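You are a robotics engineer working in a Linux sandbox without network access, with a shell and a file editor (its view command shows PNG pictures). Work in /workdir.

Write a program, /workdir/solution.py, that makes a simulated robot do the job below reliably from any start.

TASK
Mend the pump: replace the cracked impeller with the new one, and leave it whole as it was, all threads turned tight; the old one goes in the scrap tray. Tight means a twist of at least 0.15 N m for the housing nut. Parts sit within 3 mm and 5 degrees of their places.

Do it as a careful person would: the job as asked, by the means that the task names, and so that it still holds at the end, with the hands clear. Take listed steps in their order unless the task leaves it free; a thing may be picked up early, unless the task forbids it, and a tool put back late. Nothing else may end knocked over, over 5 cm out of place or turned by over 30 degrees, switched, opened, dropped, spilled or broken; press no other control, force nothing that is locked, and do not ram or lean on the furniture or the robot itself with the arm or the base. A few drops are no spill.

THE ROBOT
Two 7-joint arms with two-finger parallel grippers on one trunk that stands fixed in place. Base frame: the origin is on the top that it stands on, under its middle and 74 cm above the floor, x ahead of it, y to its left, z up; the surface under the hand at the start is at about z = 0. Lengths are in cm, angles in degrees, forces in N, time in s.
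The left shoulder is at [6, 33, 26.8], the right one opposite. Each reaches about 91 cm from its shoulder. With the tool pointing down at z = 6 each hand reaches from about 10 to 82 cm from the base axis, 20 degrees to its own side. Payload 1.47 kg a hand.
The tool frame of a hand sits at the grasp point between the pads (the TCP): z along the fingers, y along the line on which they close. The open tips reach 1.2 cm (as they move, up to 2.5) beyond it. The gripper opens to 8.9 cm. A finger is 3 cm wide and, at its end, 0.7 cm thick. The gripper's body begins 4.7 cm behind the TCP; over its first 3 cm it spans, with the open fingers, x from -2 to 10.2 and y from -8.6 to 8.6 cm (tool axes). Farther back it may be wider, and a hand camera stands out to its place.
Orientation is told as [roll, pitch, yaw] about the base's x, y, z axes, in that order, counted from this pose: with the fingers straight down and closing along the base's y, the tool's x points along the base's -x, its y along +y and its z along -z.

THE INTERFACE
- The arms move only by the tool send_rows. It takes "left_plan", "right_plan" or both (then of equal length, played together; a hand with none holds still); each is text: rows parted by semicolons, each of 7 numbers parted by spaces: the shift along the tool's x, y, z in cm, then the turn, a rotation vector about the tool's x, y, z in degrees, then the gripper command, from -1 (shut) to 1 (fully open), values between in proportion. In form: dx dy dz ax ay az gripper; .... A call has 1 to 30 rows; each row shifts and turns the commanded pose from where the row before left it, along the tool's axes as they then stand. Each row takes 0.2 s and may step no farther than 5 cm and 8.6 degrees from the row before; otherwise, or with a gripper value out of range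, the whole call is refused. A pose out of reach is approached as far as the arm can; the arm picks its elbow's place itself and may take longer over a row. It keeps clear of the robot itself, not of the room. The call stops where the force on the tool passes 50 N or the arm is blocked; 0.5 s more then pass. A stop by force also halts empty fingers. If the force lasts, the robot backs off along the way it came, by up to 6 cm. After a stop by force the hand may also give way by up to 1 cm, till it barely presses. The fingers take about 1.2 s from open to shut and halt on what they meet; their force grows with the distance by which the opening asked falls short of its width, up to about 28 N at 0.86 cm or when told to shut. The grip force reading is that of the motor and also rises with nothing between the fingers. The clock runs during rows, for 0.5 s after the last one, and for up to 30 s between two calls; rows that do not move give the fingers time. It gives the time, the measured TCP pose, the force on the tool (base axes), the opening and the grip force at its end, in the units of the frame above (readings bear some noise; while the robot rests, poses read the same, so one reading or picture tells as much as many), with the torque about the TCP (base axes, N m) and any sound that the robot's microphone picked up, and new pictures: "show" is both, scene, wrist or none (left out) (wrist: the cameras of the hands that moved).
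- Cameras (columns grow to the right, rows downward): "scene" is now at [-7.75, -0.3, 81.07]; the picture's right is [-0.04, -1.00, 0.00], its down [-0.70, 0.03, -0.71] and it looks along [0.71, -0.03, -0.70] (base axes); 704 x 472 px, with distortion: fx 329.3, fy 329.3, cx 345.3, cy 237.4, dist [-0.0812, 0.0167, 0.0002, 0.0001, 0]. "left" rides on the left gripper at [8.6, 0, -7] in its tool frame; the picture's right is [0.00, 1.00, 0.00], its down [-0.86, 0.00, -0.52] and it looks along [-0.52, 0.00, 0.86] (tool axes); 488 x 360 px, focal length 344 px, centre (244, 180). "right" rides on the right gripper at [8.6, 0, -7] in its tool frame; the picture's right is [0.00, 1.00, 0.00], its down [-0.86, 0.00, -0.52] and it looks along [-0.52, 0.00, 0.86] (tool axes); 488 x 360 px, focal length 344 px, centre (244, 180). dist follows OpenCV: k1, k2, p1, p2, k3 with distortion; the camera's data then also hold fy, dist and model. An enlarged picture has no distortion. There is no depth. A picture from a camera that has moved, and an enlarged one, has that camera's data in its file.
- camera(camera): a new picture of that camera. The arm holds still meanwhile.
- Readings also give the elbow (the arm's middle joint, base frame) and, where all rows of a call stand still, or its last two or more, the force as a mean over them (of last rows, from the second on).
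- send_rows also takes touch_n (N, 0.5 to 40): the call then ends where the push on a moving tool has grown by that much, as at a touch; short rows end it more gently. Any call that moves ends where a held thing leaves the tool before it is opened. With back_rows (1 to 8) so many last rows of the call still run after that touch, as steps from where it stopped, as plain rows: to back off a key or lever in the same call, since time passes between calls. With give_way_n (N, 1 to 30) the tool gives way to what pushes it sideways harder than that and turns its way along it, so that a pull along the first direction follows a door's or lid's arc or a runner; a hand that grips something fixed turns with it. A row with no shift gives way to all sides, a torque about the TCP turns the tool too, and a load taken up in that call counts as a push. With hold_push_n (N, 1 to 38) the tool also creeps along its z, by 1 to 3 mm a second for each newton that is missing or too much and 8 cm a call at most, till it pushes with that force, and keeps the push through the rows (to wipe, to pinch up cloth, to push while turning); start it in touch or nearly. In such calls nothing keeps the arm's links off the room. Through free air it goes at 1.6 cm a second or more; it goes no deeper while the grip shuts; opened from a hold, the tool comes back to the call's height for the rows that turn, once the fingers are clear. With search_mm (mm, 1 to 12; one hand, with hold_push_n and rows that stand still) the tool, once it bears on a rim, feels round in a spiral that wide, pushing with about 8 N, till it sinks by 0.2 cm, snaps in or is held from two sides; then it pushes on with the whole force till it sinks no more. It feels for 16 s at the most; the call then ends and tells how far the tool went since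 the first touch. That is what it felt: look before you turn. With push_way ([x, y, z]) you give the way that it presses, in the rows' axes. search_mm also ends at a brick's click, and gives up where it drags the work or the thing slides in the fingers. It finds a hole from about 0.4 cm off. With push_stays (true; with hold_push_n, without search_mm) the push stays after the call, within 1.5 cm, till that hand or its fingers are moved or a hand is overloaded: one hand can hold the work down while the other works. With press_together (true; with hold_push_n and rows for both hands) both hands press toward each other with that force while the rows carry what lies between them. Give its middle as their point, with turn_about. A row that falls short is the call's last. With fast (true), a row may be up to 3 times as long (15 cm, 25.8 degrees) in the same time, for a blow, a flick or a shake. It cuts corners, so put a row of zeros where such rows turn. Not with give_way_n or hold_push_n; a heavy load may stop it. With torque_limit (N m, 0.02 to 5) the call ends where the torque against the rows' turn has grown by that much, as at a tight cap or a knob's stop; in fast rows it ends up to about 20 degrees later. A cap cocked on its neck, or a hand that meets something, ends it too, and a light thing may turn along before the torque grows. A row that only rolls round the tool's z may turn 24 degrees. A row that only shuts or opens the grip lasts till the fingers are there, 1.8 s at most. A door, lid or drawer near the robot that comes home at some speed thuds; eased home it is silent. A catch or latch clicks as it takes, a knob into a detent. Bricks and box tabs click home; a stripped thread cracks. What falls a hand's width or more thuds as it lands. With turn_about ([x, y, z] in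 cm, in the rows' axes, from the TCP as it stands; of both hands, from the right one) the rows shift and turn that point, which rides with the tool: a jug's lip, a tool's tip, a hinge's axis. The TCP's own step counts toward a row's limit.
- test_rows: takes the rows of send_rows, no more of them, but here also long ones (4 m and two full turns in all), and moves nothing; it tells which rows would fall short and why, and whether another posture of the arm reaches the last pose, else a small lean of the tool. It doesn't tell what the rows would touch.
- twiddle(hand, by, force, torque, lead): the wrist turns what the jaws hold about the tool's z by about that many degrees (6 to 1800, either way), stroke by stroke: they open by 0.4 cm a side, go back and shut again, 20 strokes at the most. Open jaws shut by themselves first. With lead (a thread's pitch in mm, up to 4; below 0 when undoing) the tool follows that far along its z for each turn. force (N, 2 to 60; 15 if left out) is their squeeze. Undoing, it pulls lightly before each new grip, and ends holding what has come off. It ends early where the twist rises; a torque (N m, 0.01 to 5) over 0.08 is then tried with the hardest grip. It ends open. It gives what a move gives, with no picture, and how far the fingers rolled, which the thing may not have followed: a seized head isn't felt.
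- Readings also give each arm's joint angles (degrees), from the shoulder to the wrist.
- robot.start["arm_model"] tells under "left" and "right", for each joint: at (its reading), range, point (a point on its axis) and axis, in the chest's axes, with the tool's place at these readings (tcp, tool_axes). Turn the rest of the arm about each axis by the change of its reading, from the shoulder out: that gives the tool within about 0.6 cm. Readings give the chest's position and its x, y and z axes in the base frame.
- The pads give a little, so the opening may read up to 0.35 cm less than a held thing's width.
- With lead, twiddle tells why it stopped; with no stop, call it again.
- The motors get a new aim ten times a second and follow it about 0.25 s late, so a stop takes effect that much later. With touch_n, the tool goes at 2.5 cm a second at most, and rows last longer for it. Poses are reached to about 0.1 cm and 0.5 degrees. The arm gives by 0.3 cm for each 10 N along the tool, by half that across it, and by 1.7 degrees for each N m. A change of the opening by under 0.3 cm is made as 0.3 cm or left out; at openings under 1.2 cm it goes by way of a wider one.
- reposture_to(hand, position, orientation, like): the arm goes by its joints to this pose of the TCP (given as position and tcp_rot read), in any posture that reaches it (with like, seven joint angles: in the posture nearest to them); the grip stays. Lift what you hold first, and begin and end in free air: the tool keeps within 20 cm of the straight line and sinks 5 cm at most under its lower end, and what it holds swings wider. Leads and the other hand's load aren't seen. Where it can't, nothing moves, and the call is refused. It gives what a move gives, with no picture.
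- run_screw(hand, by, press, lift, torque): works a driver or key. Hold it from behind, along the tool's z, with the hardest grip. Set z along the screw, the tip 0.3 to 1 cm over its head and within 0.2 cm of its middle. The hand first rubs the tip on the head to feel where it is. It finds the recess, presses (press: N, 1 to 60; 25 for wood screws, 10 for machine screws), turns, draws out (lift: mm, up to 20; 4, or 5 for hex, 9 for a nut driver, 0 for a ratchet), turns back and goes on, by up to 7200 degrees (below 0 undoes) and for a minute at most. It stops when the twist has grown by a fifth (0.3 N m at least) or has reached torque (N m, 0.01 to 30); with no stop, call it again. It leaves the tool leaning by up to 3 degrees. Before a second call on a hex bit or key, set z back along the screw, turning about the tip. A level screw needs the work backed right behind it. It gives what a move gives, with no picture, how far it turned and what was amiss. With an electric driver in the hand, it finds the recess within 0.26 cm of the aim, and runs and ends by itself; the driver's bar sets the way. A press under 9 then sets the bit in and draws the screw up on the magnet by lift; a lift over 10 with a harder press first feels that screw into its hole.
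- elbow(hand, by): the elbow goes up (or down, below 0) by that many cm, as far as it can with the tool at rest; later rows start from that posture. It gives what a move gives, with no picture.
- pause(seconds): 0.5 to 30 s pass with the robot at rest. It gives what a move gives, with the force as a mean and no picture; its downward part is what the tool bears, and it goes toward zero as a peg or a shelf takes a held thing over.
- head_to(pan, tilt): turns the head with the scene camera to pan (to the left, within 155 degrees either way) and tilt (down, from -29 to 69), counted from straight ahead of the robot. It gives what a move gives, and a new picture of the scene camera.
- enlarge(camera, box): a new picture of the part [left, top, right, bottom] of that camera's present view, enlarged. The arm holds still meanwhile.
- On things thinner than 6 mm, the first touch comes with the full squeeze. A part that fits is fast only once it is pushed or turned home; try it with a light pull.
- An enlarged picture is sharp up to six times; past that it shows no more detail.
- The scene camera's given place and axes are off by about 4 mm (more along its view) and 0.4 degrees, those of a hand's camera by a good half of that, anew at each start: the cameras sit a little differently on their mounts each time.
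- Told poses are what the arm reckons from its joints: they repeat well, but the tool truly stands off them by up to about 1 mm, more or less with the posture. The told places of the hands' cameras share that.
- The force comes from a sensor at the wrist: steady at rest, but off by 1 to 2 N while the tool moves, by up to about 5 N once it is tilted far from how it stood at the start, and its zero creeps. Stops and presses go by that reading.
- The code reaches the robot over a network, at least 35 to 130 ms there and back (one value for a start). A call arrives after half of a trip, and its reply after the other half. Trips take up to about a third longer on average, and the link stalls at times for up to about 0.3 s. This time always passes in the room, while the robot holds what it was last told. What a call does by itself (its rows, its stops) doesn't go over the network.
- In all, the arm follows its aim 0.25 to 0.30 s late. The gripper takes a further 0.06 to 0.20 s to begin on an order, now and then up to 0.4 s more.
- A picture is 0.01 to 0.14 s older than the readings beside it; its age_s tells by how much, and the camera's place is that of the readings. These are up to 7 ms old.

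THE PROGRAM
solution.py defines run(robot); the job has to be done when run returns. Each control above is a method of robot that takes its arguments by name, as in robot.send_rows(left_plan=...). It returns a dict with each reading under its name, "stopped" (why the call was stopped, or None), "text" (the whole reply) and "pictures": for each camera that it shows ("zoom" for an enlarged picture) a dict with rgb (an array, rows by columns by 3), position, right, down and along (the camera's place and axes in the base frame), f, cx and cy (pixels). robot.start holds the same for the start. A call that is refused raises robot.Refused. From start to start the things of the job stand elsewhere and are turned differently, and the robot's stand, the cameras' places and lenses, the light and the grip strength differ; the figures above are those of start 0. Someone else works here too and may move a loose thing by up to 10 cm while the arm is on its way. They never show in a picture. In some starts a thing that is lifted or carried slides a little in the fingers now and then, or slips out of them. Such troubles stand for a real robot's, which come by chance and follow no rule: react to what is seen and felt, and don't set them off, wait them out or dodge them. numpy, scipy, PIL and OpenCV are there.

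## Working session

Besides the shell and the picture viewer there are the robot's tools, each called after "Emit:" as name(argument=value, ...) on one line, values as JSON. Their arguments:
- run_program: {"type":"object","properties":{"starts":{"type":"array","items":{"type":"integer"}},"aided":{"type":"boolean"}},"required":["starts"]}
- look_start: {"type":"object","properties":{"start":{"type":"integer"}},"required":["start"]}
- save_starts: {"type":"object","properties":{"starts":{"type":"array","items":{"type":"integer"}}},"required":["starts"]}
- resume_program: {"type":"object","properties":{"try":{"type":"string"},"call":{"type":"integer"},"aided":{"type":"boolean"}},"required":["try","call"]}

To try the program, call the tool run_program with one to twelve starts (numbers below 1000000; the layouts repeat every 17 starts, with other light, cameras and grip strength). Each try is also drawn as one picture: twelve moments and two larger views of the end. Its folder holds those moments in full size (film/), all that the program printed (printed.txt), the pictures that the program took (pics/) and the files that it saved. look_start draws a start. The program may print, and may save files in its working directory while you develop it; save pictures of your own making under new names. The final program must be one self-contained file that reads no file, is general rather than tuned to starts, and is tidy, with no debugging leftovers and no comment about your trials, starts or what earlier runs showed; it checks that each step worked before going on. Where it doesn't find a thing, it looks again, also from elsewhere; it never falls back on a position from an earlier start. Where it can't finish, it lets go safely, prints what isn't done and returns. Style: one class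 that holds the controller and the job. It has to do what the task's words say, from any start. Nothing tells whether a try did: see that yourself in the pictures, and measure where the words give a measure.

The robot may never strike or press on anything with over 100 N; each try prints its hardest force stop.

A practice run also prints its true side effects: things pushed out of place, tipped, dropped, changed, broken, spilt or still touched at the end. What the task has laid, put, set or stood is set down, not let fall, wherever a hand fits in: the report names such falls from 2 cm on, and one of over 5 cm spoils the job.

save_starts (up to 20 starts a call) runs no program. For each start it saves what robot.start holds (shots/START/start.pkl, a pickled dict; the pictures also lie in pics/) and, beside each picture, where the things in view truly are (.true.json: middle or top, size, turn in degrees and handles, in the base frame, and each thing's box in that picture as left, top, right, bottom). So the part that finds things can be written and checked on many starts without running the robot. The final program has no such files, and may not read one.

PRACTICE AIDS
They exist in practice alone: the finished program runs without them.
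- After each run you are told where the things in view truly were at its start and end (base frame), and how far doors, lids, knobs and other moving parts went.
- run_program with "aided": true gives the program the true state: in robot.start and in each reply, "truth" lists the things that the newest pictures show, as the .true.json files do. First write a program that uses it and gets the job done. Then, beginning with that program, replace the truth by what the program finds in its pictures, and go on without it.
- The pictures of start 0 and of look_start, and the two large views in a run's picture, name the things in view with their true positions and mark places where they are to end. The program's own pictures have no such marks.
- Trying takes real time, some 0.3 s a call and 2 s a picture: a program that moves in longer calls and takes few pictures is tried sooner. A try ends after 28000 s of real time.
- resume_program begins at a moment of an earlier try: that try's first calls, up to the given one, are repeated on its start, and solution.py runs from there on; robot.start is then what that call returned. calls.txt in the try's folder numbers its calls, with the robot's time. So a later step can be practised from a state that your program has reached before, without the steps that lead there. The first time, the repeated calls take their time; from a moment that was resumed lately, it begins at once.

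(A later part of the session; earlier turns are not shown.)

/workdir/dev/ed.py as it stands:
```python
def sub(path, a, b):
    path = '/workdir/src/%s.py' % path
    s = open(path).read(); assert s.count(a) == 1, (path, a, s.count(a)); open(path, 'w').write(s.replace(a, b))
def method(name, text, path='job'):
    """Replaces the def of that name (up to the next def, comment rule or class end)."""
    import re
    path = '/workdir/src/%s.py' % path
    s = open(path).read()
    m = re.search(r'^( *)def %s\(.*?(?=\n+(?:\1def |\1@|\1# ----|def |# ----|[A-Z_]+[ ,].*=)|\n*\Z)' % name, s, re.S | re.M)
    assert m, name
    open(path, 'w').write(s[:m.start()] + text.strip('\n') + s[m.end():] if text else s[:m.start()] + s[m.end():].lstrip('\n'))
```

```bash
cd /workdir && wc -l src/*.py && grep -n "ATTEMPTS\|self.failures\|contorted" src/job.py
```

```text
  271 src/geo.py
  994 src/job.py
  102 src/shapes.py
  231 src/vision.py
 1598 total
24:        self.failures = 0           # of the present step
50:        return (0, -55, 55, -110, 110, -165, 165)[self.failures % 7]
127:        if self.contorted(self.hand):
130:    def contorted(self, hand):
151:        """Gives the arm a new posture if this one is contorted or a dead end, and before every third attempt."""
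155:        if self.failures % 3 == 0 or self.contorted(self.hand) or not self.way_to(home):
206:        ranked = [goals[k] for k in np.argsort(costs + extra) if costs[k] < 25 + 2 * self.failures]
516:        afield = last[:2] + 1.3 * WIDE * heading(100 * self.failures)
609:        if self.failures and by_tray:
611:        if self.failures and 'impeller' in name and tilt(self.lying[name]) < ASKEW:
716:        if seen is None and not self.failures:
810:        if self.failures:
824:            self.failures += 1
908:        if self.failures > 3 and name in self.lying and self.in_tray(name):
961:        for self.failures in range(ATTEMPTS):
963:                if self.failures:
```

```bash
cd /workdir && sed -n 1,420p src/job.py
```

```text
# ---------------------------------------------------------------- the controller and the job

class PumpMender:
    """A step that has to be taken again raises LookupError; one that can't be done, RuntimeError."""

    def __init__(self, robot):
        self.robot, self.state = robot, dict(robot.start)
        self.aim, self.opening, self.lens = {}, {}, {}
        self.mount, self.skew = {}, {}      # how a hand's camera and the hand itself stand off their told poses
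        for hand, side in SIDE.items():
            place, roll = np.array(self.state[hand + '_position']), self.state[hand + '_joint angles'][6]
            self.aim[hand] = self.measured(hand, middle_yaw(hand, place) + side * roll)
            self.opening[hand] = self.state[hand + '_width']
            self.lens[hand] = view_of(robot.start['pictures'][hand]), self.aim[hand]
        self.hand = None            # the hand in the work area; the other is parked
        self.worker = None          # the hand that works on the pump
        self.held = None            # the name of what the hand holds
        self.grasp = None           # its pose in the hand's frame
        self.lying = {}             # where the loose things were last seen
        self.fitted = {'old impeller', 'housing', *NUTS}
        self.stud = dict(zip(NUTS, STUDS))
        self.idle_twist = 0.        # the torque that the open hand reads
        self.snags = []             # poses that a hand did not get to
        self.failures = 0           # of the present step
        self.grid = ground(MAP_MIDDLE, BOARD_TOP, MAP_HALF, CELL)
        self.board_room = self.free_room = self.scene = None

    # ---- moving

    def call(self, control, **arguments):
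        reply = getattr(self.robot, control)(**arguments)
        self.state.update(reply)
        return reply

    def measured(self, hand, yaw_near=None):
        rotation = Rotation.from_euler('xyz', self.state[hand + '_tcp_rot'], degrees=True).as_matrix()
        return pose_of(np.array(self.state[hand + '_position'], float), rotation,
                       self.aim[hand][3] if yaw_near is None else yaw_near)

    def reading(self, name):
        return np.array(self.state[self.hand + '_' + name])

    @property
    def pose(self):
        return self.aim[self.hand]

    @property
    def veer(self):
        """A turn of the preferred yaw, so that each attempt comes from another side."""
        return (0, -55, 55, -110, 110, -165, 165)[self.failures % 7]

    @property
    def held_pose(self):
        return compose(self.measured(self.hand), self.grasp)

    def send(self, poses, **options):
        """Leads the hand through the poses; tells whether it got to the last."""
        hand = self.hand
        for first in range(0, len(poses), 30):
            part = [self.pose, *poses[first:first + 30]]
            reply = self.call('send_rows', **{hand + '_plan': rows_text(part, self.opening[hand])}, **options)
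            short = bool(reply['stopped']) or 'out of reach' in reply['text']
            self.aim[hand] = self.measured(hand, part[len(part) // 2][3]) if short else part[-1]
            if self.held and self.reading('width') < .6 * kind(self.held)['width']:
                at, pump = self.held_pose, self.lying['pump']
                z = pump[2] + NUT_SEAT if apart(at, pump) < 5.5 else self.ground_at(at)
                self.lose(self.held, pose_at(at, z, at[3]), 'slipped out of the fingers')
            if short:
                return False
        return True

    def lose(self, name, pose, how):
        """Notes that the part is no longer where it was taken to be."""
        self.held, self.lying[name] = None, pose
        self.fitted.discard(name)
        raise LookupError('the %s %s' % (name, how))

    def move(self, goal, step=3., **options):
        return self.send(line(self.pose, goal, step), **options)

    def push(self, rise):
        """A small step up or down that gives way to what pushes the hand sideways; gives the upward force."""
        self.move(self.pose + [*(.015 * self.reading('wrist_force')[:2]), rise, 0, 0, 0], .15)
        return self.reading('wrist_force')[2]

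    def roll_to(self, yaw, degrees=23.9, **options):
        return self.send(line(self.pose, pose_at(self.pose, self.pose[2], yaw, self.pose[4:]), 1, degrees), **options)

    def grip(self, width):
        self.opening[self.hand] = width
        self.send([self.pose])
        return float(self.reading('width'))

    def reaches(self, poses):
        plan = {self.hand + '_plan': rows_text(thinned([self.pose, *poses], 31), self.opening[self.hand])}
        return 'short' not in self.robot.test_rows(**plan)['text']

    def way_to(self, goal):
        """Poses that lead to the goal: straight, by a place with room to turn, or after rolling the camera
        out of the way. None if there are none."""
        hand, here, step = self.hand, self.pose, 3. if self.held else 4.5
        before, after = (carried_to(hand, pose, OPEN_PLACE, TRAVEL + 5) for pose in (here, goal))
        ways = [route(hand, here, goal, step),
                route(hand, here, before, step) + line(before, after, step) + route(hand, after, goal, step)]
        if here[2] > 15:
            unrolled = pose_at(here, here[2], middle_yaw(hand, here), here[4:])
            ways.append(line(here, unrolled, step) + route(hand, unrolled, goal, step))
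        return next(filter(self.reaches, ways), None)

    def anchor(self):
        """Takes the free hand to be where it reads, so that the next move makes up for the difference."""
        self.aim[self.hand] = self.pose + .7 * (self.measured(self.hand) - self.pose)

    def try_go(self, goal):
        """Takes the hand to the goal, feeling its way down; tells whether it got there."""
        poses = self.way_to(goal) or []
        high = max((k + 1 for k, pose in enumerate(poses) if pose[2] > TRAVEL - .1), default=0)
        if poses and self.send(poses[:high]) and self.send(poses[high:], touch_n=12):
            self.anchor()
            return True
        self.snags.append(goal)
        return False

    def go(self, goal):
        if not self.try_go(goal):
            raise LookupError('the %s hand did not get through' % self.hand)
        if self.contorted(self.hand):
            raise LookupError('the %s wrist has flipped over' % self.hand)

    def contorted(self, hand):
        """Whether the wrist bends the wrong way round, as it may after the hand has leaned far."""
        return tilt(self.aim[hand]) < 35 and self.state[hand + '_joint angles'][5] < 0

    def park(self):
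        if self.hand:
            self.go(parking(self.hand, self.pose))

    def tuck(self, hand):
        """Parks the arm by its joints, in the posture that leaves the most room; a flipped wrist, by stages."""
        start = np.array(self.state[hand + '_joint angles'])
        for angles in np.linspace(start, TUCKED, 2 if start[5] > 30 else 13)[1:]:
            place, frame = tool_frame(self.robot.start['arm_model'][hand], angles)
            place += self.state['chest position']
            if place[2] > TRAVEL:
                with suppress(self.robot.Refused):
                    self.call('reposture_to', hand=hand, position=place.tolist(), like=angles.tolist(),
                              orientation=Rotation.from_matrix(frame).as_euler('xyz', degrees=True).tolist())
                    self.aim[hand] = self.measured(hand, middle_yaw(hand, place))

    def get_free(self):
        """Gives the arm a new posture if this one is contorted or a dead end, and before every third attempt."""
        if not self.hand or self.held in self.fitted:
            return
        home = parking(self.hand, self.pose)
        if self.failures % 3 == 0 or self.contorted(self.hand) or not self.way_to(home):
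            if not self.try_go(home):
                self.move(raised(lofted(self.hand, self.pose), 6), touch_n=12)
            if self.pose[2] > TRAVEL - 3:
                self.tuck(self.hand)

    def use(self, hand):
        if hand != self.hand:
            self.park()
            self.hand = hand
            # The right shoulder bulges to one side, toward a pump that stands near it.
            if hand == 'left' and apart(self.lying['pump'], shoulder('right')) < 36 \
                    and self.state['right_joint angles'][0] < -10:
                self.tuck('right')
        if hand not in self.mount:
            self.calibrate()

    # ---- choosing places

    def on_map(self, layer, points):
        cells = np.round((np.asarray(points)[..., :2] - self.grid[0, 0, :2]) / CELL).astype(int)
        return layer[tuple(np.moveaxis(np.clip(cells, 0, len(layer) - 1), -1, 0))]

    def ground_at(self, points):
        return np.where(self.on_map(self.board_room, points) > 0, BOARD_TOP, 0.)

    def room_at(self, points, but):
        """How far the points are from all known things but one; over the pump, its finer shape counts."""
        over = points[:, 2].min() > PLATE_TOP
        return np.min([np.full(len(points), 50.)]
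                      + [gaps(self.shape_of(name) if over else kind(name)['bulk'], pose, points)
                         for name, pose in self.lying.items() if name != but], 0)

    def cost(self, goal, name, shut=False):
        """How badly the hand fits there when it is shut, or opened for the named thing."""
        opening = 0 if shut else kind(name, self.lying.get(name))['opening']
        points = np.vstack([hand_points(opening) @ axes(goal).T + goal[:3],
                            wrist(self.hand, goal) + 7 * np.vstack([np.eye(3), -np.eye(3)])])
        margin = np.interp(points[:, 2], [0, 4, 11, 14, 27, 28], [2, 5, 5, 2, 2, 0])
        tight = 3 * np.maximum(1.2 - self.room_at(points, name), 0) ** 2 \
            + np.maximum(margin - self.on_map(self.free_room, points), 0) / 4 \
            + np.maximum(self.ground_at(points) + .1 - points[:, 2], 0) * 10
        blocked = self.room_at(finger_track(opening) @ axes(goal).T + goal[:3], name) < 0
        snags = sum(np.linalg.norm((goal - snag) / [8, 8, 8, 30, 12, 12]) < 1 for snag in self.snags)
        return tight.sum() + min(5 * blocked.sum(), 15) + strain(self.hand, goal) + tilt(goal) / 10 + 4 * snags

    def choose(self, goals, name, yaw=None, extra=0., shut=False):
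        """The best of the goals that the hand can reach, or None. It prefers that yaw, else the present one."""
        goals = [wound(self.hand, goal) for goal in goals]
        yaw = (self.pose[3] if yaw is None else yaw) + self.veer
        costs = np.array([self.cost(goal, name, shut) + abs(goal[3] - yaw) / 300 for goal in goals])
        ranked = [goals[k] for k in np.argsort(costs + extra) if costs[k] < 25 + 2 * self.failures]
        return next((goal for goal in ranked[:10] + ranked[10:100:6] if self.way_to(goal)), None)

    def hands_for(self, place):
        """The hands that might reach the place, the fitter first."""
        if self.held:
            return [self.hand]
        costs = {hand: place_strain(hand, place) + 3 * (hand != self.worker) for hand in SIDE}
        return [hand for hand in sorted(SIDE, key=costs.get) if costs[hand] < min(costs.values()) + 40]

    def free_spots(self, name):
        """A few places where the part can stand: on the board or, second best, on the table beside it."""
        radius, cells = kind(name)['radius'], self.grid[::4, ::4].reshape(-1, 3)
        inset = self.on_map(self.board_room, cells)
        cells = np.c_[cells[:, :2], self.ground_at(cells)][
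            (abs(inset) > min(radius, 3.5) + 1.5) & (inset > -10) & (cells[:, 0] > 14 + radius)
            & (self.on_map(self.free_room, cells) > radius + 1)]
        room = self.room_at(cells + [0, 0, .3], name) - radius
        if 'tray' in self.lying:
            room[gaps(TRAY, self.lying['tray'], cells + UP) < 0] = 0
        costs = [np.maximum(5 - gap, 0) ** 2 / 2 + apart(cell, self.lying['pump']) / 5 + 5 * (cell[2] == 0)
                 + sum(place_strain(hand, cell) for hand in (self.hand, self.worker))
                 for cell, gap in zip(cells, room)]
        spots = []
        for k in np.argsort(costs):
            if room[k] > 1 and all(apart(cells[k], spot) > 5 for spot in spots):
                spots.append(cells[k])
        return spots[:6]

    # ---- looking

    def hand_view(self, picture):
        pose, rotation = self.measured(self.hand), turn(self.skew.get(self.hand, 0 * UP))
        view = view_of(picture, self.mount.get(self.hand, np.zeros(6)), [(fingers(self.reading('width')), pose)])
        return dict(view, eye=pose[:3] + rotation @ (view['eye'] - pose[:3]), frame=rotation @ view['frame'])

    def look(self, middle, radius):
        """An enlarged view from the hand's camera of what lies within the radius of a point."""
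        pose, (lens, taken_at) = self.measured(self.hand), self.lens[self.hand]
        point = axes(taken_at) @ ((middle - pose[:3]) @ axes(pose)) + taken_at[:3]
        return self.hand_view(self.enlarge(self.hand, lens, point, radius))

    def look_at(self, name, guess, radius):
        """A view of where the thing may be, which knows what stands in the way."""
        part = kind(name)
        view = self.look(middle_of(name, guess), part['radius'] + radius)
        if self.held and name != self.held:
            view['covers'].append((kind(self.held)['shape'], self.held_pose))
        if name == 'pump':
            view['covers'] += [(kind(other)['bulk'], self.seat_pose(other))
                               for other in self.fitted if 'impeller' in other]
        elif name != 'tray' and 'tray' in self.lying:
            view['covers'].append((TRAY_BULK[1:], self.lying['tray']))
        return view

    def enlarge(self, camera, view, point, radius):
        size = np.array(view['rgb'].shape[1::-1]) / 2
        half = size * np.clip(view['f'] * radius / np.linalg.norm(point - view['eye']) / size[1], 1 / 6, 1)
        middle = np.clip(project(view, point), half, 2 * size - half)
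        box = [int(round(edge)) for edge in (*(middle - half), *(middle + half))]
        return self.call('enlarge', camera=camera, box=box)['pictures']['zoom']

    def shape_of(self, name):
        if name != 'pump':
            return kind(name)['shape']
        parts = [part for part in sorted(self.fitted) if 'impeller' not in part]
        return BARE_PUMP + [prism for part in parts for prism in shifted(kind(part)['shape'], *self.seat(part))]

    def seat(self, name):
        return (self.stud[name], NUT_SEAT) if name in NUTS else (np.zeros(2), PLATE_TOP)

    def seat_pose(self, name):
        return compose(self.lying['pump'], pose_at(*self.seat(name)))

    def match(self, view, name, guesses, radius, swing=360, free=FLAT, likely=lambda pose: True):
        """The pose of the named thing near one of the guesses, and the share of its edges that confirm it."""
        shape, part = self.shape_of(name), kind(name)
        step, extent = 20 / min(part['radius'], 5), radius + part['radius']
        count = min(swing, part['period'] / 2) // step
        found = []
        for guess in guesses:
            poses = [guess + [0, 0, 0, yaw, 0, 0] for yaw in np.arange(-count, count + 1) * step]
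            cell = .06 if extent < 5 else .1 if extent < 12 else .16
            found += [item for item in best_matches(view, shape, poses, radius, cell)[:3] if likely(item[1])]
        best = guesses[0], 0.
        for _, pose in sorted(found, key=lambda item: -item[0])[:30]:
            pose, quality, _ = fit([view], shape, pose, free)
            if quality > best[1] and likely(pose):
                best = pose, quality
            if best[1] > SURE:
                break
        return best

    def survey(self):
        """Maps the board and the free table round it from the head's camera."""
        self.park()
        for head in (None, (0, 60), (0, 42), (35, 55), (-35, 55)):
            reply = self.call('head_to', pan=head[0], tilt=head[1]) if head else self.call('camera', camera='scene')
            self.scene = view_of(reply['pictures']['scene'])
            hue, saturation, value = seen = colours(self.scene, self.grid)
            green = patches(morphed(coloured('board', *seen), cv2.MORPH_OPEN, 3))
            if green and green[0].sum() * CELL ** 2 > 700:
                break
        else:
            raise RuntimeError("the kit's board is not in sight")
        board = morphed(hull(green[0]), cv2.MORPH_DILATE, 3)
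        rim = morphed(board, cv2.MORPH_DILATE, 17) & ~board & (value > 0)
        table = (np.abs(hue - np.median(hue[rim])) < 9) & (saturation > .65 * np.median(saturation[rim]))
        free = morphed(table | morphed(board, cv2.MORPH_DILATE, 5), cv2.MORPH_CLOSE, 3)
        for patch in patches(~free):
            free |= patch & (patch.sum() * CELL ** 2 < 100)
        free = next(patch for patch in patches(free) if patch[board].any())
        self.board_room = room_within(board) - room_within(~board)
        self.free_room = room_within(free | (self.grid[..., 0] < 14))

    def sightings(self, view, name):
        """Places where the view shows the thing's colour in about its size, the likeliest first."""
        fine = ground(MAP_MIDDLE, BOARD_TOP + 1, MAP_HALF, CELL / 2)
        seen = colours(view, fine)
        mask = coloured(name, *seen) & ~coloured('board', *seen)
        mask &= (self.on_map(self.board_room, fine) > (0 if name == 'pump' else -25)) \
            & (self.on_map(self.free_room, fine) > 0) & (fine[..., 0] > 2)
        mask = morphed(morphed(mask, cv2.MORPH_CLOSE, 3), cv2.MORPH_OPEN, 7 if name == 'pump' else 3)
        area, found = np.pi * kind(name)['radius'] ** 2, []
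        for patch in patches(mask):
            share = patch.sum() * (CELL / 2) ** 2 / area
            if .04 < share < 4:
                found.append((abs(np.log(share)), fine[patch].mean(0)))
        return [place for _, place in sorted(found, key=lambda item: item[0])]

    def spot_from_head(self, name):
        """Finds the pump or the tray in the head's camera; tells whether it did."""
        for place in self.sightings(self.scene, name)[:3]:
            view = view_of(self.enlarge('scene', self.scene, place, 15))
            pose, quality = self.match(view, name, [pose_at(place, BOARD_TOP)], 7)
            if quality > .35:
                self.lying[name] = pose
                return True
        return False

    def find_pump(self):
        self.survey()
        if not self.spot_from_head('pump'):
            self.call('head_to', pan=self.veer / 5, tilt=55)
            raise LookupError('the pump is not in sight')

    def calibrate(self):
        """Finds how the hand and its camera truly sit, from views of the upright pump all round."""
        views, poses = [], []
        self.opening[self.hand] = 8.9
        turns = np.linspace(-135, 135, 6) + middle_yaw(self.hand, self.lying['pump'])
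        for k, yaw in enumerate(turns if self.pose[3] < turns.mean() else turns[::-1]):
            pump = self.lying['pump']
            if self.try_go(pose_at(pump[:2] + 2.5 * heading(yaw + 90 * (k % 3 - 1)), TRAVEL + 3 * (k % 2), yaw)):
                view = self.look_at('pump', pump, 0)
                pose, quality = self.match(view, 'pump', [pump], 3, 12)
                if quality > .4:
                    views, poses, self.lying['pump'] = views + [view], poses + [pose], pose
        if len(views) > 2:
            pose, quality, mount = fit(views, self.shape_of('pump'), np.mean(poses, 0), LEANING,
                                       (.5, .3, .15, .08, .05), calibrate=True)
            if quality > .6 and tilt(pose) < 1.5:
                self.lying['pump'] = pose_at(pose, pose[2], pose[3])
                self.mount[self.hand], self.skew[self.hand] = mount, np.r_[-pose[4:], 0]
                return
        self.find_pump()
        raise LookupError('the views of the pump do not agree')

    def see_pump(self, yaw):
        """Measures the pump from above, looking past what the hand holds."""
        for radius, height in ((2, 22), (12, 27), (2, 22)):
            pump = self.lying['pump']
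            self.go(pose_at(pump[:2] + 3 * heading(yaw), height, yaw))
            pose, quality = self.match(self.look_at('pump', pump, radius - 2), 'pump', [pump], radius, 4 * radius)
            if .35 < quality <= .6 and apart(pose, pump) < .3:
                return
            if quality > .6:
                self.lying['pump'] = pose
                if radius == 2:
                    return
        self.find_pump()
        raise LookupError('the pump is not where it was seen')

    def see_held(self):
        """Measures how the part sits in the fingers."""
        name, hand, guess = self.held, self.measured(self.hand), self.held_pose
        view = self.look_at(name, guess, 1.2)
        pose, quality = self.match(view, name, [raised(guess, by) for by in (0, -.5, .5)], .8, 10, ALL,
                                   partial(between_fingers, name, hand))
        if np.linalg.norm(pose[4:] - hand[4:]) < 2.5:
            pose = fit([view], kind(name)['shape'], np.r_[pose[:4], hand[4:]], LEVEL)[0]
        if quality > .6:
            self.grasp = compose(inverse(hand), pose)

    def see_fitted(self, name):
        """How high over its seat the part is seen; None if it is not on or just over it."""
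        seat = self.seat_pose(name)
        view = self.look_at(name, seat, 1.5)
        pose, quality = self.match(view, name, [raised(seat, by) for by in (0, .6, 1.2, 1.9)], .6, free=ALL)
        if quality > .6 and apart(pose, seat) < .6 and tilt(pose) < 10:
            ray = backed(pose, kind(name)['height'])[:3] - view['eye']
            return float(pose[2] - seat[2] + ray[2] * (ray[:2] @ (seat - pose)[:2]) / (ray[:2] @ ray[:2] + 10))
        return None

    def restings(self, name, guess, eye):
        """The poses in which the part can lie, on the ground or on the kit, where the eye sees the guess."""
        part, ray, pump = kind(name), middle_of(name, guess) - eye, self.lying['pump']
        grounds = set(self.ground_at(guess[:2] + 3 * heading(np.arange(0, 360, 90))))
        levels = [(z, pump, np.inf) for z in grounds] + [(pump[2] + 2, pump, 12)] \
            + [(pump[2] + z, pump, 5 + part['radius']) for z in (PLATE_TOP, 8.3, NUT_SEAT)] \
            + [(self.lying[other][2] + .4, self.lying[other], 9) for other in {'tray'} & set(self.lying)]
        for (level, centre, extent), angle in product(levels, part['tilts']):
            for way in np.linspace(0, 360, 1 + int(16 * np.sin(np.radians(angle))), endpoint=False):
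                pose = pose_at((0, 0), 0, way + 90, angle * heading(way))
                z = level + middle_of(name, pose)[2] - lowest(part['shape'], pose)
```

```bash
cd /workdir && sed -n 420,720p src/job.py
```

```text
                z = level + middle_of(name, pose)[2] - lowest(part['shape'], pose)
                middle = eye + ray * (z - eye[2]) / ray[2]
                if apart(middle, centre) < extent:
                    yield pose + [*(middle - middle_of(name, pose)), 0, 0, 0]

    def could_be(self, name, view, pose):
        """Whether the view shows the thing's colour at that pose, clear of the pump and the other parts."""
        part, middle = kind(name), middle_of(name, pose)
        for other in {*NUTS, 'old impeller'} - {name} if name in NUTS else ():
            at = self.seat_pose(other) if other in self.fitted & {*NUTS} else self.lying.get(other)
            if at is not None and apart(*project(view, [middle, middle_of(other, at)])) \
                    < (kind(other)['radius'] + .1) * view['f'] / np.linalg.norm(middle - view['eye']):
                return False
        patch = ground(middle, middle[2], .6 * part['radius'], .12 * part['radius'])
        shown = coloured(name, *colours(view, patch), mirroring=True).ravel() & ~hidden(view, patch.reshape(-1, 3))
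        return shown.mean() > .25 and gaps(PUMP_CORE, self.lying['pump'], middle[None])[0] > part['height'] / 2 - .8

    def match_lying(self, name, guess, radius):
        """The pose of a loose thing near the guess, and the share of its edges that confirm it."""
        view = self.look_at(name, guess, radius + .5)
        free = FLAT if name in (*NUTS, 'tray') else ALL     # a nut's knurls would confirm almost any lean
        stands = name == 'housing' and radius < 4 and tilt(guess) < 2 and guess[2] < BOARD_TOP + .3

        def likely(pose):
            return radius <= 1 and np.linalg.norm((pose - guess)[:3]) < .4 or self.could_be(name, view, pose)

        best = self.match(view, name, [guess], radius, 360, FLAT if stands else free, likely)
        if name == 'tray' or best[1] > (SURE if name in NUTS else .82):
            return best
        other = self.match(view, name, list(self.restings(name, guess, view['eye'])), radius, 360, free, likely)
        return other if other[1] > best[1] + .02 else best

    def see_lying(self, name, guess, radius):
        """Measures a loose thing near the guess; tells whether it is there."""
        pose, quality = self.match_lying(name, guess, radius)
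        strayed = name in self.lying and np.linalg.norm((pose - self.lying[name])[:3]) > .5
        if quality < min(kind(name)['proof'], 1 if strayed else SEEN):
            return False
        self.lying[name] = pose
        return True

    def inspect(self, name, guess, radius, avoid=None):
        """Takes a hand's camera over the guess to look for the thing within the radius; if need be, from
        a second side, away from the yaw of the first."""
        yaws = range(0, 360, 30) if avoid is None else avoid + np.arange(120, 241, 30)
        for hand in self.hands_for(guess):
            self.use(hand)
            goals = [leaned(hand, pose_at(guess, z, yaw), by, guess[:3])
                     for z, yaw, by in product((guess[2] + 12 + radius, PARKED), yaws, (-15, 0, 15, 30))]
            goal = self.choose(goals, name, extra=[goal[2] / 6 for goal in goals])
            if goal is not None:
                if not self.held:
                    self.opening[hand] = 8.9
                self.go(goal)
                if radius > CLOSE:
                    lead, quality = self.match_lying(name, guess, radius)
                    found = quality > .45 and self.inspect(name, lead, CLOSE)
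                else:
                    found = self.see_lying(name, guess, radius)
                return found or avoid is None and self.inspect(name, guess, radius, goal[3])
        return False

    def guesses(self, view, name):
        """Upright poses on the ground where the view may show the thing."""
        poses = [pose_at(place, self.ground_at(place)) for place in self.sightings(view, name)]
        return [pose for pose in poses if self.could_be(name, view, pose)][:5]

    def look_round(self, name, last):
        """Looks for the thing to all sides from over the pump, first toward where it was."""
        pump, radius = self.lying['pump'], 2 + kind(name)['radius'] / 2
        for yaw in bearing(last[:2] - pump[:2]) + self.veer + np.array([0, 60, -60, 120, -120, 180]):
            self.use(self.hand if self.held else self.worker)
            if self.try_go(wound(self.hand, pose_at(pump, 28, yaw))):
                view = self.hand_view(self.call('camera', camera=self.hand)['pictures'][self.hand])
                found = [self.match_lying(name, guess, radius) for guess in self.guesses(view, name)]
                found.sort(key=lambda item: -item[1])
                if any(quality > .7 and self.inspect(name, pose, 2) for pose, quality in found):
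                    return True
        return False

    def find(self, name):
        """Finds a loose thing: about where it was, from over the pump, from the head, or else farther afield."""
        last = self.lying.get(name, self.lying['pump'])
        if name in self.lying and name != 'tray' and apart(last, self.seat_pose(name)) < 4:
            self.use(self.worker)
            self.see_pump(self.work_yaw(name, range(0, 360, 30)))
            if self.see_fitted(name) is not None:
                del self.lying[name]
                self.fitted.add(name)
                raise LookupError('the %s is on its seat' % name)
        radii = () if name not in self.lying else (CLOSE,) if name in NUTS else (CLOSE, WIDE)
        if any(self.inspect(name, last, radius) for radius in radii) or self.look_round(name, last):
            return
        self.survey()
        if any(self.inspect(name, guess, CLOSE) for guess in self.guesses(self.scene, name)):
            return
        afield = last[:2] + 1.3 * WIDE * heading(100 * self.failures)
        if not self.inspect(name, pose_at(afield, self.ground_at(afield)), WIDE):
            raise LookupError('the %s is not in sight' % name)

    # ---- taking and putting

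    def close_on(self, name, goal, pose):
        """Lowers the open hand round the part, which has that pose, and grips it."""
        part, play = kind(name, pose), .4 if tilt(pose) < ASKEW else .8
        if not (self.move(backed(goal, .3), 1.5, touch_n=6) and self.move(goal, .3, touch_n=6)):
            self.move(backed(self.pose, .15))
        if np.linalg.norm((self.pose - goal)[:3]) > .65 or abs(self.grip(0) - part['width']) > play:
            self.grip(part['opening'])
            self.move(backed(goal, 5))
            self.snags.append(goal)
            self.lose(name, pose, 'was missed by the fingers')
        self.held, self.grasp = name, compose(inverse(self.measured(self.hand)), pose)
        self.grasp[1] = 0
        if 'impeller' in name and tilt(self.grasp) > 90:        # it is the same either way up
            self.grasp = flipped(self.grasp, part['height'])

    def holds(self, name, pose, rough=False):
        """Poses of the hand round the lying part, each with what speaks against it. Rough ones, from any
        side or by the fingers' edge, will do to get a nut out of a corner."""
        hand, part, holds = self.hand, kind(name, pose), []
        waist, floor = backed(pose, part['waist']), lowest(part['shape'], pose) + .1
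        level = pose_at(waist, waist[2])

        def aslant(frame, yaw, by):
            """A hold at that yaw in the frame, leaned about the line on which the fingers close."""
            hold = compose(frame, pose_at((0, 0), 0, yaw, by * heading(yaw + 90)))
            return backed(hold, finger_reach(part['width']) - part['bite'])

        if tilt(pose) < TOPPLED:
            for yaw in range(0, 360, 45 if 'impeller' in name else 20):
                hold = pose_at((0, 0), part['grip'], yaw)
                at_seat = strain(hand, wound(hand, compose(self.seat_pose(name), hold))) \
                    if name == 'housing' and hand == self.worker else 0
                for by in range(-30, 31, 10):
                    way = leaned(hand, compose(pose, hold), by, waist)
                    uneven = part['width'] * abs(axes(way)[:, 1] @ axes(pose)[:, 2])
                    holds.append((way, at_seat + abs(by) / 10 + 10 * max(uneven - 1, 0)))
            if tilt(pose) > ASKEW:
                holds += [(aslant(waist, yaw, by), 1) for yaw in range(0, 360, 15) for by in (-40, -20, 20, 40)]
        else:
            # Leaned far enough toward one side, the hand can give the part a quarter turn as it sets it down.
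            axis, idle = axes(pose)[:, 2], 10 + abs(self.veer) / 20
            if tilt(pose) > OVERTURNED:
                frame, sides = flipped(waist, 0), range(0, 360, part['period'] or 30)
            else:
                frame, sides = level, bearing(axis) + np.array([0, 180] if 'impeller' in name else [0])
            for side in sides:
                holds += [(aslant(frame, side, 60), 0), (aslant(frame, side + 180, -30), 0)]
                holds += [(aslant(frame, side + back, by), idle)
                          for back, by in ((0, 0), (0, -30), (180, 0), (180, 30))]
            if tilt(pose) <= OVERTURNED:
                holds += [(swung(hold, by * axis, waist), against + 2) for hold, against in holds for by in (-20, 20)]
        if rough:
            holds += [(aslant(level, yaw, by), 14 + abs(by) / 20)
                      for yaw in range(0, 360, 15) for by in (-20, 0, 25, 50)]
            holds += [(compose(hold, pose_at((x, 0), 0)), against + 3 + abs(x))
                      for hold, against in holds for x in (-.8, -.35, .35, .8)]
        return [(wound(hand, raised(hold, max(0, floor - lowest(fingers(part['width']), hold)))), against)
                for hold, against in holds]

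    def hold_cost(self, name, pose):
        """What speaks against the best hold on a part that lies so."""
        return min(self.cost(hold, name) + against for hold, against in self.holds(name, pose))

    def draw_out(self, name):
        """Draws a flat impeller that lies too near another thing into the open, under the shut finger tips."""
        pose, top = self.lying[name], backed(self.lying[name], kind(name)['height'])
        ways = np.c_[heading(np.arange(0, 360, 15)), np.zeros(24)]
        around = middle_of(name, pose) + np.vstack([radius * ways for radius in (1, 2, 3, 3.5, 4)])
        shift = min([0 * UP, *2.8 * ways], key=lambda shift: (self.room_at(around + shift, name) < .4).sum())
        if not shift.any() or self.hold_cost(name, pose) < 5:
            return
        goal = self.choose([leaned(self.hand, pose_at(top, top[2] + finger_reach(0), yaw), by, top)
                            for yaw in range(0, 360, 30) for by in (0, 10, 20)], name, shut=True)
        if goal is not None:
            self.opening[self.hand] = 0
            self.go(raised(goal, 3))
            if not self.move(raised(goal, -.5), .12, touch_n=3):
                self.move(self.pose + pose_at(shift, 0), .25, hold_push_n=5)
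                self.aim[self.hand], self.lying[name] = self.measured(self.hand), pose + pose_at(shift, 0)
            self.move(raised(self.pose, 4))
            self.find(name)

    def pick_up(self, name):
        if self.held == name:
            return
        self.find(name)
        by_tray = 'tray' in self.lying and apart(self.lying[name], self.lying['tray']) < 12
        if self.failures and by_tray:
            self.find('tray')
        if self.failures and 'impeller' in name and tilt(self.lying[name]) < ASKEW:
            self.draw_out(name)
        pose = self.lying[name]
        for hand in self.hands_for(pose):
            self.use(hand)
            holds, against = zip(*self.holds(name, pose, name in NUTS))
            goal = self.choose(holds, name, extra=against)
            if goal is not None:
                break
        else:
            raise LookupError('no hand finds a way to the %s' % name)
        self.opening[hand] = kind(name, pose)['opening']
        self.go(backed(goal, 5.5))
        shift = self.see_lying(name, pose, 1) and middle_of(name, self.lying[name]) - middle_of(name, pose)
        if shift is False or np.linalg.norm(shift) > 1.2 or axes(pose)[:, 2] @ axes(self.lying[name])[:, 2] < .95:
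            self.snags.append(goal)
            raise LookupError('the %s is not where it was seen' % name)
        goal[:3] += shift
        self.go(backed(goal, 4))
        idle, pose = self.reading('wrist_force')[2], self.lying[name]
        self.close_on(name, goal, pose)
        del self.lying[name]
        self.move(raised(self.pose, 3), 1)
        if by_tray and idle - self.reading('wrist_force')[2] > kind(name)['weight'] + 1:
            self.move(goal, .3, touch_n=6)
            self.let_go(kind(name, pose)['opening'])
            self.snags.append(goal)
            self.lose(name, pose, 'came up with the tray')

    def let_go(self, opening):
        self.held = None
        self.grip(opening)
        self.move(backed(self.pose, 4.5), 1.5)

    def set_down(self, places):
        """Sets the held part on the best of the places that the hand can reach, as upright as it can."""
        name, part = self.held, kind(self.held)
        self.see_held()
        goals, against, tips = [], [], fingers(self.reading('width'))[::3]
        for (rank, place), yaw in product(enumerate(places), range(0, 360, 30)):
            hold = compose(pose_at(place, place[2], yaw), inverse(self.grasp))
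            ways = [leaned(self.hand, hold, by, place) for by in ((0, 10, 20, 30) if 'impeller' in name else (0,))]
            if abs(axes(self.grasp)[1, 2]) > .35:      # gripped endwise, it can't be stood up
                ways.append(pose_at(place, place[2], yaw))
            elif tilt(self.grasp) > TOPPLED:
                swings = (-90, -30, 30, 90) if 'impeller' in name else (-90, 90, 180)
                ways += [swung(hold, by * axes(hold)[:, 1], place) for by in swings]
            for goal in ways:
                goal = raised(goal, place[2] - lowest(part['shape'], compose(goal, self.grasp)))
                rest, gap = compose(goal, self.grasp), max(0, place[2] + .1 - lowest(tips, goal))
                again = 0 if tilt(rest) < TOPPLED else 30 if tilt(rest) > OVERTURNED else 5 + self.hold_cost(name, rest)
                goals.append(raised(goal, gap))
                against.append(tilt(rest) / 10 + again + 8 * gap + rank / 2)
        goal = self.choose(goals, name, extra=against)
        if goal is None:
            raise LookupError('the %s hand finds no place for the %s' % (self.hand, name))
        self.go(raised(goal, 5.5))
        if self.move(raised(goal, 1), .5, touch_n=2.5) and not self.move(raised(goal, -1.5), .1, touch_n=2):
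            self.lying[name] = compose(goal, self.grasp)
            self.let_go(self.reading('width') + 1.45)
        else:
            self.move(raised(goal, 5.5))
            self.free_room[np.linalg.norm(self.grid[..., :2] - goal[:2], axis=2) < 5] = 0
            raise LookupError('the place for the %s is not as it was seen' % name)

    def set_aside(self):
        self.set_down(self.free_spots(self.held))

    def fetch(self, name):
        """Gets the part squarely into the working hand, if need be by setting it down and taking it anew."""
        for limit in (6, 6, 15, 15, 15):
            self.pick_up(name)
            self.see_held()
            if self.hand == self.worker and tilt(self.grasp) < limit:
                return
            self.set_aside()
        raise LookupError('the %s does not come squarely into the hand' % name)

    # ---- working on the pump

    def work_yaw(self, name, turns, extra=0.):
        """The hand's best yaw at the part's seat, of these turns from the pump's."""
        seat = self.seat_pose(name)
        goal = self.choose([pose_at(seat, seat[2] + kind(name)['grip'], seat[3] + by) for by in turns],
                           'pump', middle_yaw(self.hand, seat), extra)
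        if goal is None:
            raise LookupError('the %s hand finds no way to the pump' % self.hand)
        return goal[3]

    def grip_yaw(self, name):
        """The hand's yaw for a fitted part: by the impeller, the fingers have to pass between the studs."""
        if 'impeller' in name:
            return self.work_yaw(name, range(0, 360, 60), np.array([0, 4, 4] * 2))
        return self.work_yaw(name, range(0, 360, 20))

    def grip_fitted(self, name):
        """Grips a part where it sits on the pump."""
        self.use(self.worker)
        self.opening[self.hand] = kind(name)['width'] + 1.5
        yaw = self.grip_yaw(name)
        self.see_pump(yaw)
        seat = self.seat_pose(name)
        goal = pose_at(seat, seat[2] + kind(name)['grip'], yaw)
        self.go(raised(goal, 5))
        seen = self.see_fitted(name)
        if seen is None and not self.failures:
            raise LookupError('the %s is not seen on the pump' % name)
        gap = 0 if seen is None or seen < .2 else seen
        self.go(raised(goal, gap + 3))
        self.close_on(name, raised(goal, gap), raised(seat, gap))
```

```bash
cd /workdir && sed -n 720,1000p src/job.py; grep -n "ATTEMPTS" src/*.py
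```

```text
        self.close_on(name, raised(goal, gap), raised(seat, gap))

    def foot_height(self):
        """How high the held part's foot is over its seat."""
        return self.held_pose[2] - self.seat_pose(self.held)[2]

    def roll_range(self):
        """The least and the greatest yaw that the hand can roll to from here."""
        pose, middle = self.pose, middle_yaw(self.hand, self.pose)
        return [next((yaw for yaw in np.linspace(middle + way * ROLL, pose[3], 10)
                      if self.reaches(line(pose, pose_at(pose, pose[2], yaw + 6 * way), 1, 12))), pose[3])
                for way in (-1, 1)]

    def regrip(self, yaw, height):
        """Rolls the opened fingers to the yaw and grips anew the nut, which is that high over its seat."""
        name, self.held = self.held, None
        seat, grip = self.seat_pose(name), kind(name)['grip']
        self.grip(3.2)
        self.anchor()
        self.move(pose_at(seat, seat[2] + height + grip, self.pose[3]))
        self.roll_to(yaw)
        self.idle_twist = self.reading('wrist_torque')[2]
        self.held, self.grasp = name, pose_at((0, 0), -grip)
        self.grip(0)

    def twist(self):
        return float(self.reading('wrist_torque')[2] - self.idle_twist)

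    def unscrew(self, name):
        """Turns the held nut until a light pull lifts it off its stud."""
        (low, high), height = self.roll_range(), self.foot_height()
        for _ in range(40):
            self.regrip(low, height)
            self.roll_to(high)
            start, height = self.pose, height + PITCH * (self.pose[3] - low) / 360
            if height > .5:
                if self.move(raised(start, 1.2), .15, touch_n=6):
                    return
                self.move(start)
            if height > 1.3:
                break
        self.let_go(3.4)
        raise LookupError('the %s does not come off' % name)

    def pull_off(self, name):
        """Draws the held part straight up until it is free."""
        start = self.pose
        for _ in range(20):
            force = self.push(.3)
            if self.foot_height() > 2.6 or force < -44:
                break
        if force < -8:
            self.move(start, .2, touch_n=40)
            self.let_go(kind(name)['opening'])
            raise LookupError('the %s does not come off' % name)

    def take_off(self, name):
        """Gets the part off the pump and into the hand."""
        if name in self.fitted:
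            if not self.held:
                self.grip_fitted(name)
            if name in NUTS:
                self.unscrew(name)
            else:
                self.pull_off(name)
            self.fitted.remove(name)
        self.pick_up(name)

    def put_on(self, name, entry, sunk):
        """Lines the part up over its seat at the entry height and feeds it on until it is below the other."""
        self.fetch(name)
        if name == 'housing':
            yaw = self.work_yaw(name, np.array([0, 120, 240]) - self.grasp[3], np.array([0, 6, 6]))
        else:
            yaw = self.grip_yaw(name)
        self.see_pump(yaw)
        for height in (entry + 2.5, entry + .8, entry):
            self.see_held()
            target = raised(self.seat_pose(name), height)
            target[3] = nearest(target[3], yaw + self.grasp[3], {'housing': 120, 'new impeller': 15}.get(name, 1))
            over = compose(target, inverse(self.grasp))
            self.go(over)
        if not self.move(raised(self.pose, -entry - .5), .1, touch_n=2 if name in NUTS else 4):
            if self.foot_height() > sunk:
                self.send([self.pose] * 10, hold_push_n=5 if name in NUTS else 12, search_mm=3)
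                self.aim[self.hand] = self.measured(self.hand)
            if self.foot_height() < sunk:
                self.fitted.add(name)
                return
        self.move(raised(over, 3), .5)
        if self.failures:
            self.set_aside()
        raise LookupError('the %s does not find its seat' % name)

    def check_seated(self, name):
        """Makes sure that the part sits home; if it doesn't, it is taken off for another attempt."""
        for _ in range(2):
            self.opening[self.hand] = 8.9
            self.see_pump(self.work_yaw(name, range(0, 360, 30)))
            seat = self.seat_pose(name)
            self.go(pose_at(seat, seat[2] + kind(name)['grip'] + 4.5, self.pose[3]))
            seen = self.see_fitted(name)
            if seen is not None and seen < .25:
                return
            self.failures += 1
        self.take_off(name)
        raise LookupError('the %s did not sit home' % name)

    def press_home(self, name):
        """Presses the part down with the shut finger tips."""
        seat = self.seat_pose(name)
        over = pose_at(seat, seat[2] + kind(name)['height'] + finger_reach(0) + 2.5, self.pose[3])
        self.go(over)
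        self.grip(0)
        if not self.move(raised(over, -3), .15, touch_n=4):
            for _ in range(25):
                if self.push(-.25) > 36:
                    break
        self.move(over, .5)

    def start_thread(self):
        """Turns the nut that has just been put on, about its own axis and before it is let go."""
        (low, high), axis = self.roll_range(), self.held_pose
        for yaw in (min(high, max(self.pose[3], low + 150)), low):
            by = yaw - self.pose[3]
            self.send([swung(self.pose, part * UP, axis) for part in np.linspace(0, by, int(abs(by) / 8) + 2)[1:]],
                      torque_limit=TIGHT)

    def run_down(self, name, least, enough):
        """Turns the held nut down until it takes enough twist, or the least that will do."""
        (low, high), height = self.roll_range(), max(0, self.foot_height())
        for _ in range(25):
            self.regrip(high, height)
            self.move(raised(self.pose, -.05))
            free = self.roll_to(low, 16, torque_limit=SNUG) and self.twist() < SNUG
            height = max(0, height - PITCH * (high - self.pose[3]) / 360)
            if not free and self.feel_twist(low, high, height, enough) > least:
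                return
        self.let_go(3.4)
        raise LookupError('the %s does not get tight' % name)

    def feel_twist(self, low, high, height, enough):
        """Turns the nut on in small steps until the twist is enough; gives the greatest twist."""
        self.regrip(high, height)
        most = 0
        for yaw in np.arange(high - 6, max(low, high - 110), -6):
            self.roll_to(yaw)
            most = max(most, self.twist())
            if most > enough:
                break
        return most

    def ease(self, by):
        """Turns the held nut back."""
        low, high = self.roll_range()
        strokes = int(np.ceil(by / max(high - low, 30)))
        for _ in range(strokes):
            self.regrip(low, 0)
            self.roll_to(low + by / strokes)

    # ---- the job

    def get_ready(self):
        for self.hand in SIDE:
            self.park()
        self.find_pump()
        self.spot_from_head('tray')
        for place in self.sightings(self.scene, 'new impeller')[:1]:
            self.lying['new impeller'] = pose_at(place, self.ground_at(place))
        self.worker = min(SIDE, key=lambda hand: max(
            abs(apart(self.lying[name], shoulder(hand)) - 48) for name in ('pump', 'tray') if name in self.lying))
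        self.use(self.worker)

    def remove(self, name):
        self.take_off(name)
        self.set_aside()

    def in_tray(self, name):
        """Looks whether the part lies in the tray."""
        self.find('tray')
        if not self.see_lying(name, self.lying[name], 2):
            self.find(name)
        tray, part = self.lying['tray'], self.lying[name]
        return gaps(TRAY, tray, pose_at(middle_of(name, part), tray[2] + 1.4)[None, :3])[0] < -1.3 \
            and lowest(IMPELLER, part) < tray[2] + 1.4

    def scrap(self, name):
        """Lays the part in the tray. One that has fallen into it stays there if the fingers can't get at it."""
        if self.failures > 3 and name in self.lying and self.in_tray(name):
            return
        self.take_off(name)
        self.fetch(name)
        self.find('tray')
        self.set_down([self.lying['tray'][:3] + .4 * UP])
        if not self.in_tray(name):
            raise LookupError('the %s is not in the tray' % name)

    def fit_impeller(self, name):
        if name not in self.fitted:
            self.put_on(name, 2.5, 1.87)
            for _ in range(20):
                if self.push(-.25) > 36 or self.foot_height() < .15:
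                    break
            self.move(self.measured(self.hand), .3)
            self.let_go(6.4)
        self.press_home(name)
        self.check_seated(name)

    def fit_housing(self, name):
        if name not in self.fitted:
            self.put_on(name, 2.8, .3)
            self.let_go(4.4)
        self.check_seated(name)

    def screw_on(self, name, slack=0):
        """Screws the nut tight, or leaves it slack by that angle: a nut that is tight too early tips the housing."""
        if name not in self.fitted:
            self.put_on(name, 1.7, .75)
            self.start_thread()
        elif not self.held:
            self.grip_fitted(name)
        if slack:
            self.run_down(name, SNUG, SNUG)
            self.ease(slack)
        else:
            self.run_down(name, TIGHT, ENOUGH)
        self.let_go(3.4)
        self.check_seated(name)

    def steps(self):
        return [('find the kit', self.get_ready)] \
            + [('take off the ' + name, self.remove, name) for name in (*NUTS, 'housing')] \
            + [('put the old impeller in the scrap tray', self.scrap, 'old impeller'),
               ('fit the new impeller', self.fit_impeller, 'new impeller'),
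               ('put the housing back', self.fit_housing, 'housing')] \
            + [('run the %s down' % name, self.screw_on, name, slack) for name, slack in zip(NUTS, (220, 70))] \
            + [('screw the %s tight' % name, self.screw_on, name) for name in NUTS[::-1]] \
            + [('take the hands clear', self.park)]

    def attempt(self, task, step, *arguments):
        """Takes the step, again if it goes wrong; tells whether it got done."""
        for self.failures in range(ATTEMPTS):
            try:
                if self.failures:
                    self.get_free()
                step(*arguments)
                return True
            except (LookupError, ValueError, cv2.error, self.robot.Refused) as trouble:
                print('To %s: %s.' % (task, trouble))
            except RuntimeError as trouble:
                print('To %s: %s.' % (task, trouble))
                break
        return False

    def withdraw(self):
        """Lets go of what the hand holds where it is safe, and takes the hand clear."""
        if self.held in self.fitted:
            self.let_go(kind(self.held)['opening'])
        elif self.held:
            self.set_aside()
        self.park()

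    def mend(self):
        steps = self.steps()
        while steps and self.attempt(*steps[0]):
            steps.pop(0)
        if steps:
            self.attempt('let go and withdraw', self.withdraw)
            print('Not done: %s.' % '; '.join(step[0] for step in steps))
        else:
            print('The pump is mended.')


def run(robot):
    PumpMender(robot).mend()
src/geo.py:27:ATTEMPTS = 12
src/job.py:961:        for self.failures in range(ATTEMPTS):
```

```bash
cd /workdir && sed -i 's/^ATTEMPTS = 12/ATTEMPTS = 30/' src/geo.py && python3 - <<'E'
exec(open('dev/ed.py').read())
sub('job',"if costs[k] < 25 + 2 * self.failures]","if costs[k] < min(25 + 2 * self.failures, 47)]")
sub('job',"self.state[hand + '_joint angles'][5] < 0","self.state[hand + '_joint angles'][5] < -10")
E
diff -r /tmp/src_v13 src; cat dev/mkres.py; python3 dev/mkres.py 060_start342 "first nut" 4 13; cat runs/060_start342/printed.txt | tail -40
```

```text
diff -r /tmp/src_v13/geo.py src/geo.py
27c27
< ATTEMPTS = 12
---
> ATTEMPTS = 30
diff -r /tmp/src_v13/job.py src/job.py
132c132
<         return tilt(self.aim[hand]) < 35 and self.state[hand + '_joint angles'][5] < 0
---
>         return tilt(self.aim[hand]) < 35 and self.state[hand + '_joint angles'][5] < -10
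206c206
<         ranked = [goals[k] for k in np.argsort(costs + extra) if costs[k] < 25 + 2 * self.failures]
---
>         ranked = [goals[k] for k in np.argsort(costs + extra) if costs[k] < min(25 + 2 * self.failures, 47)]
import sys, re, subprocess
# usage: mkres.py RUN "part name" [which slip] [last step]: builds a program that goes on from just after that slip
run, name = 'runs/' + sys.argv[1], sys.argv[2]; which = int(sys.argv[3]) if len(sys.argv) > 3 else 0
for l in open(run + '/log.txt'):
    if l.startswith('== step'): step = int(l.split()[2])
    m = re.match(r'\s+(\d+) send \S+ ([lr]) ', l)
    if m: call, hand = int(m[1]), {'l': 'left', 'r': 'right'}[m[2]]
    if l.startswith('PRINT') and name + ' slipped' in l:
        if not which: break
        which -= 1
last = int(sys.argv[4]) if len(sys.argv) > 4 else step
open('/tmp/x.py', 'w').write(open('/tmp/am.py').read() + '''
def DRIVE(m):
    m.robot.start.setdefault('arm_model', ARM)
    m.hand = %r; name = %r
    for h, side in SIDE.items():
        m.aim[h] = m.measured(h, middle_yaw(h, np.array(m.state[h + '_position'])) + side * m.state[h + '_joint angles'][6])
    m.opening[m.hand] = 0; m.fitted.discard(name); m.held = None
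    pump, at = m.lying['pump'], m.pose
    m.lying[name] = pose_at(at, pump[2] + NUT_SEAT if apart(at, pump) < 5.5 else m.ground_at(at))
    L('DROP'); first = []
    for k in range(%d, %d):
        L('== step', k); _save(m, k)
        task, step, *args = m.steps()[k]
        def later(*a):
            if not first: first.append(1); raise LookupError('resumed')
            step(*a)
        if not m.attempt(task, later, *args): print('GAVE UP', k); break
''' % (hand, name, step, last + 1))
subprocess.run(['python3', 'dev/build.py', '--ck', '%s/ck%02d.pkl' % (run, step), '--extra', '/tmp/x.py'])
print('resume at call', call)
resume at call 872
To fit the new impeller: the new impeller is not where it was seen.
To fit the new impeller: the right hand did not get through.
To run the first nut down: the first nut slipped out of the fingers.
To run the first nut down: the first nut slipped out of the fingers.
To run the first nut down: the first nut was missed by the fingers.
To run the first nut down: the first nut slipped out of the fingers.
To run the first nut down: the first nut is not where it was seen.
To run the first nut down: the right hand did not get through.
To run the first nut down: the right wrist has flipped over.
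To run the first nut down: the right wrist has flipped over.
To run the first nut down: the first nut slipped out of the fingers.
To run the first nut down: the first nut was missed by the fingers.
To run the first nut down: the first nut slipped out of the fingers.
To run the first nut down: the first nut was missed by the fingers.
GAVE UP 8
end 1441.2
```

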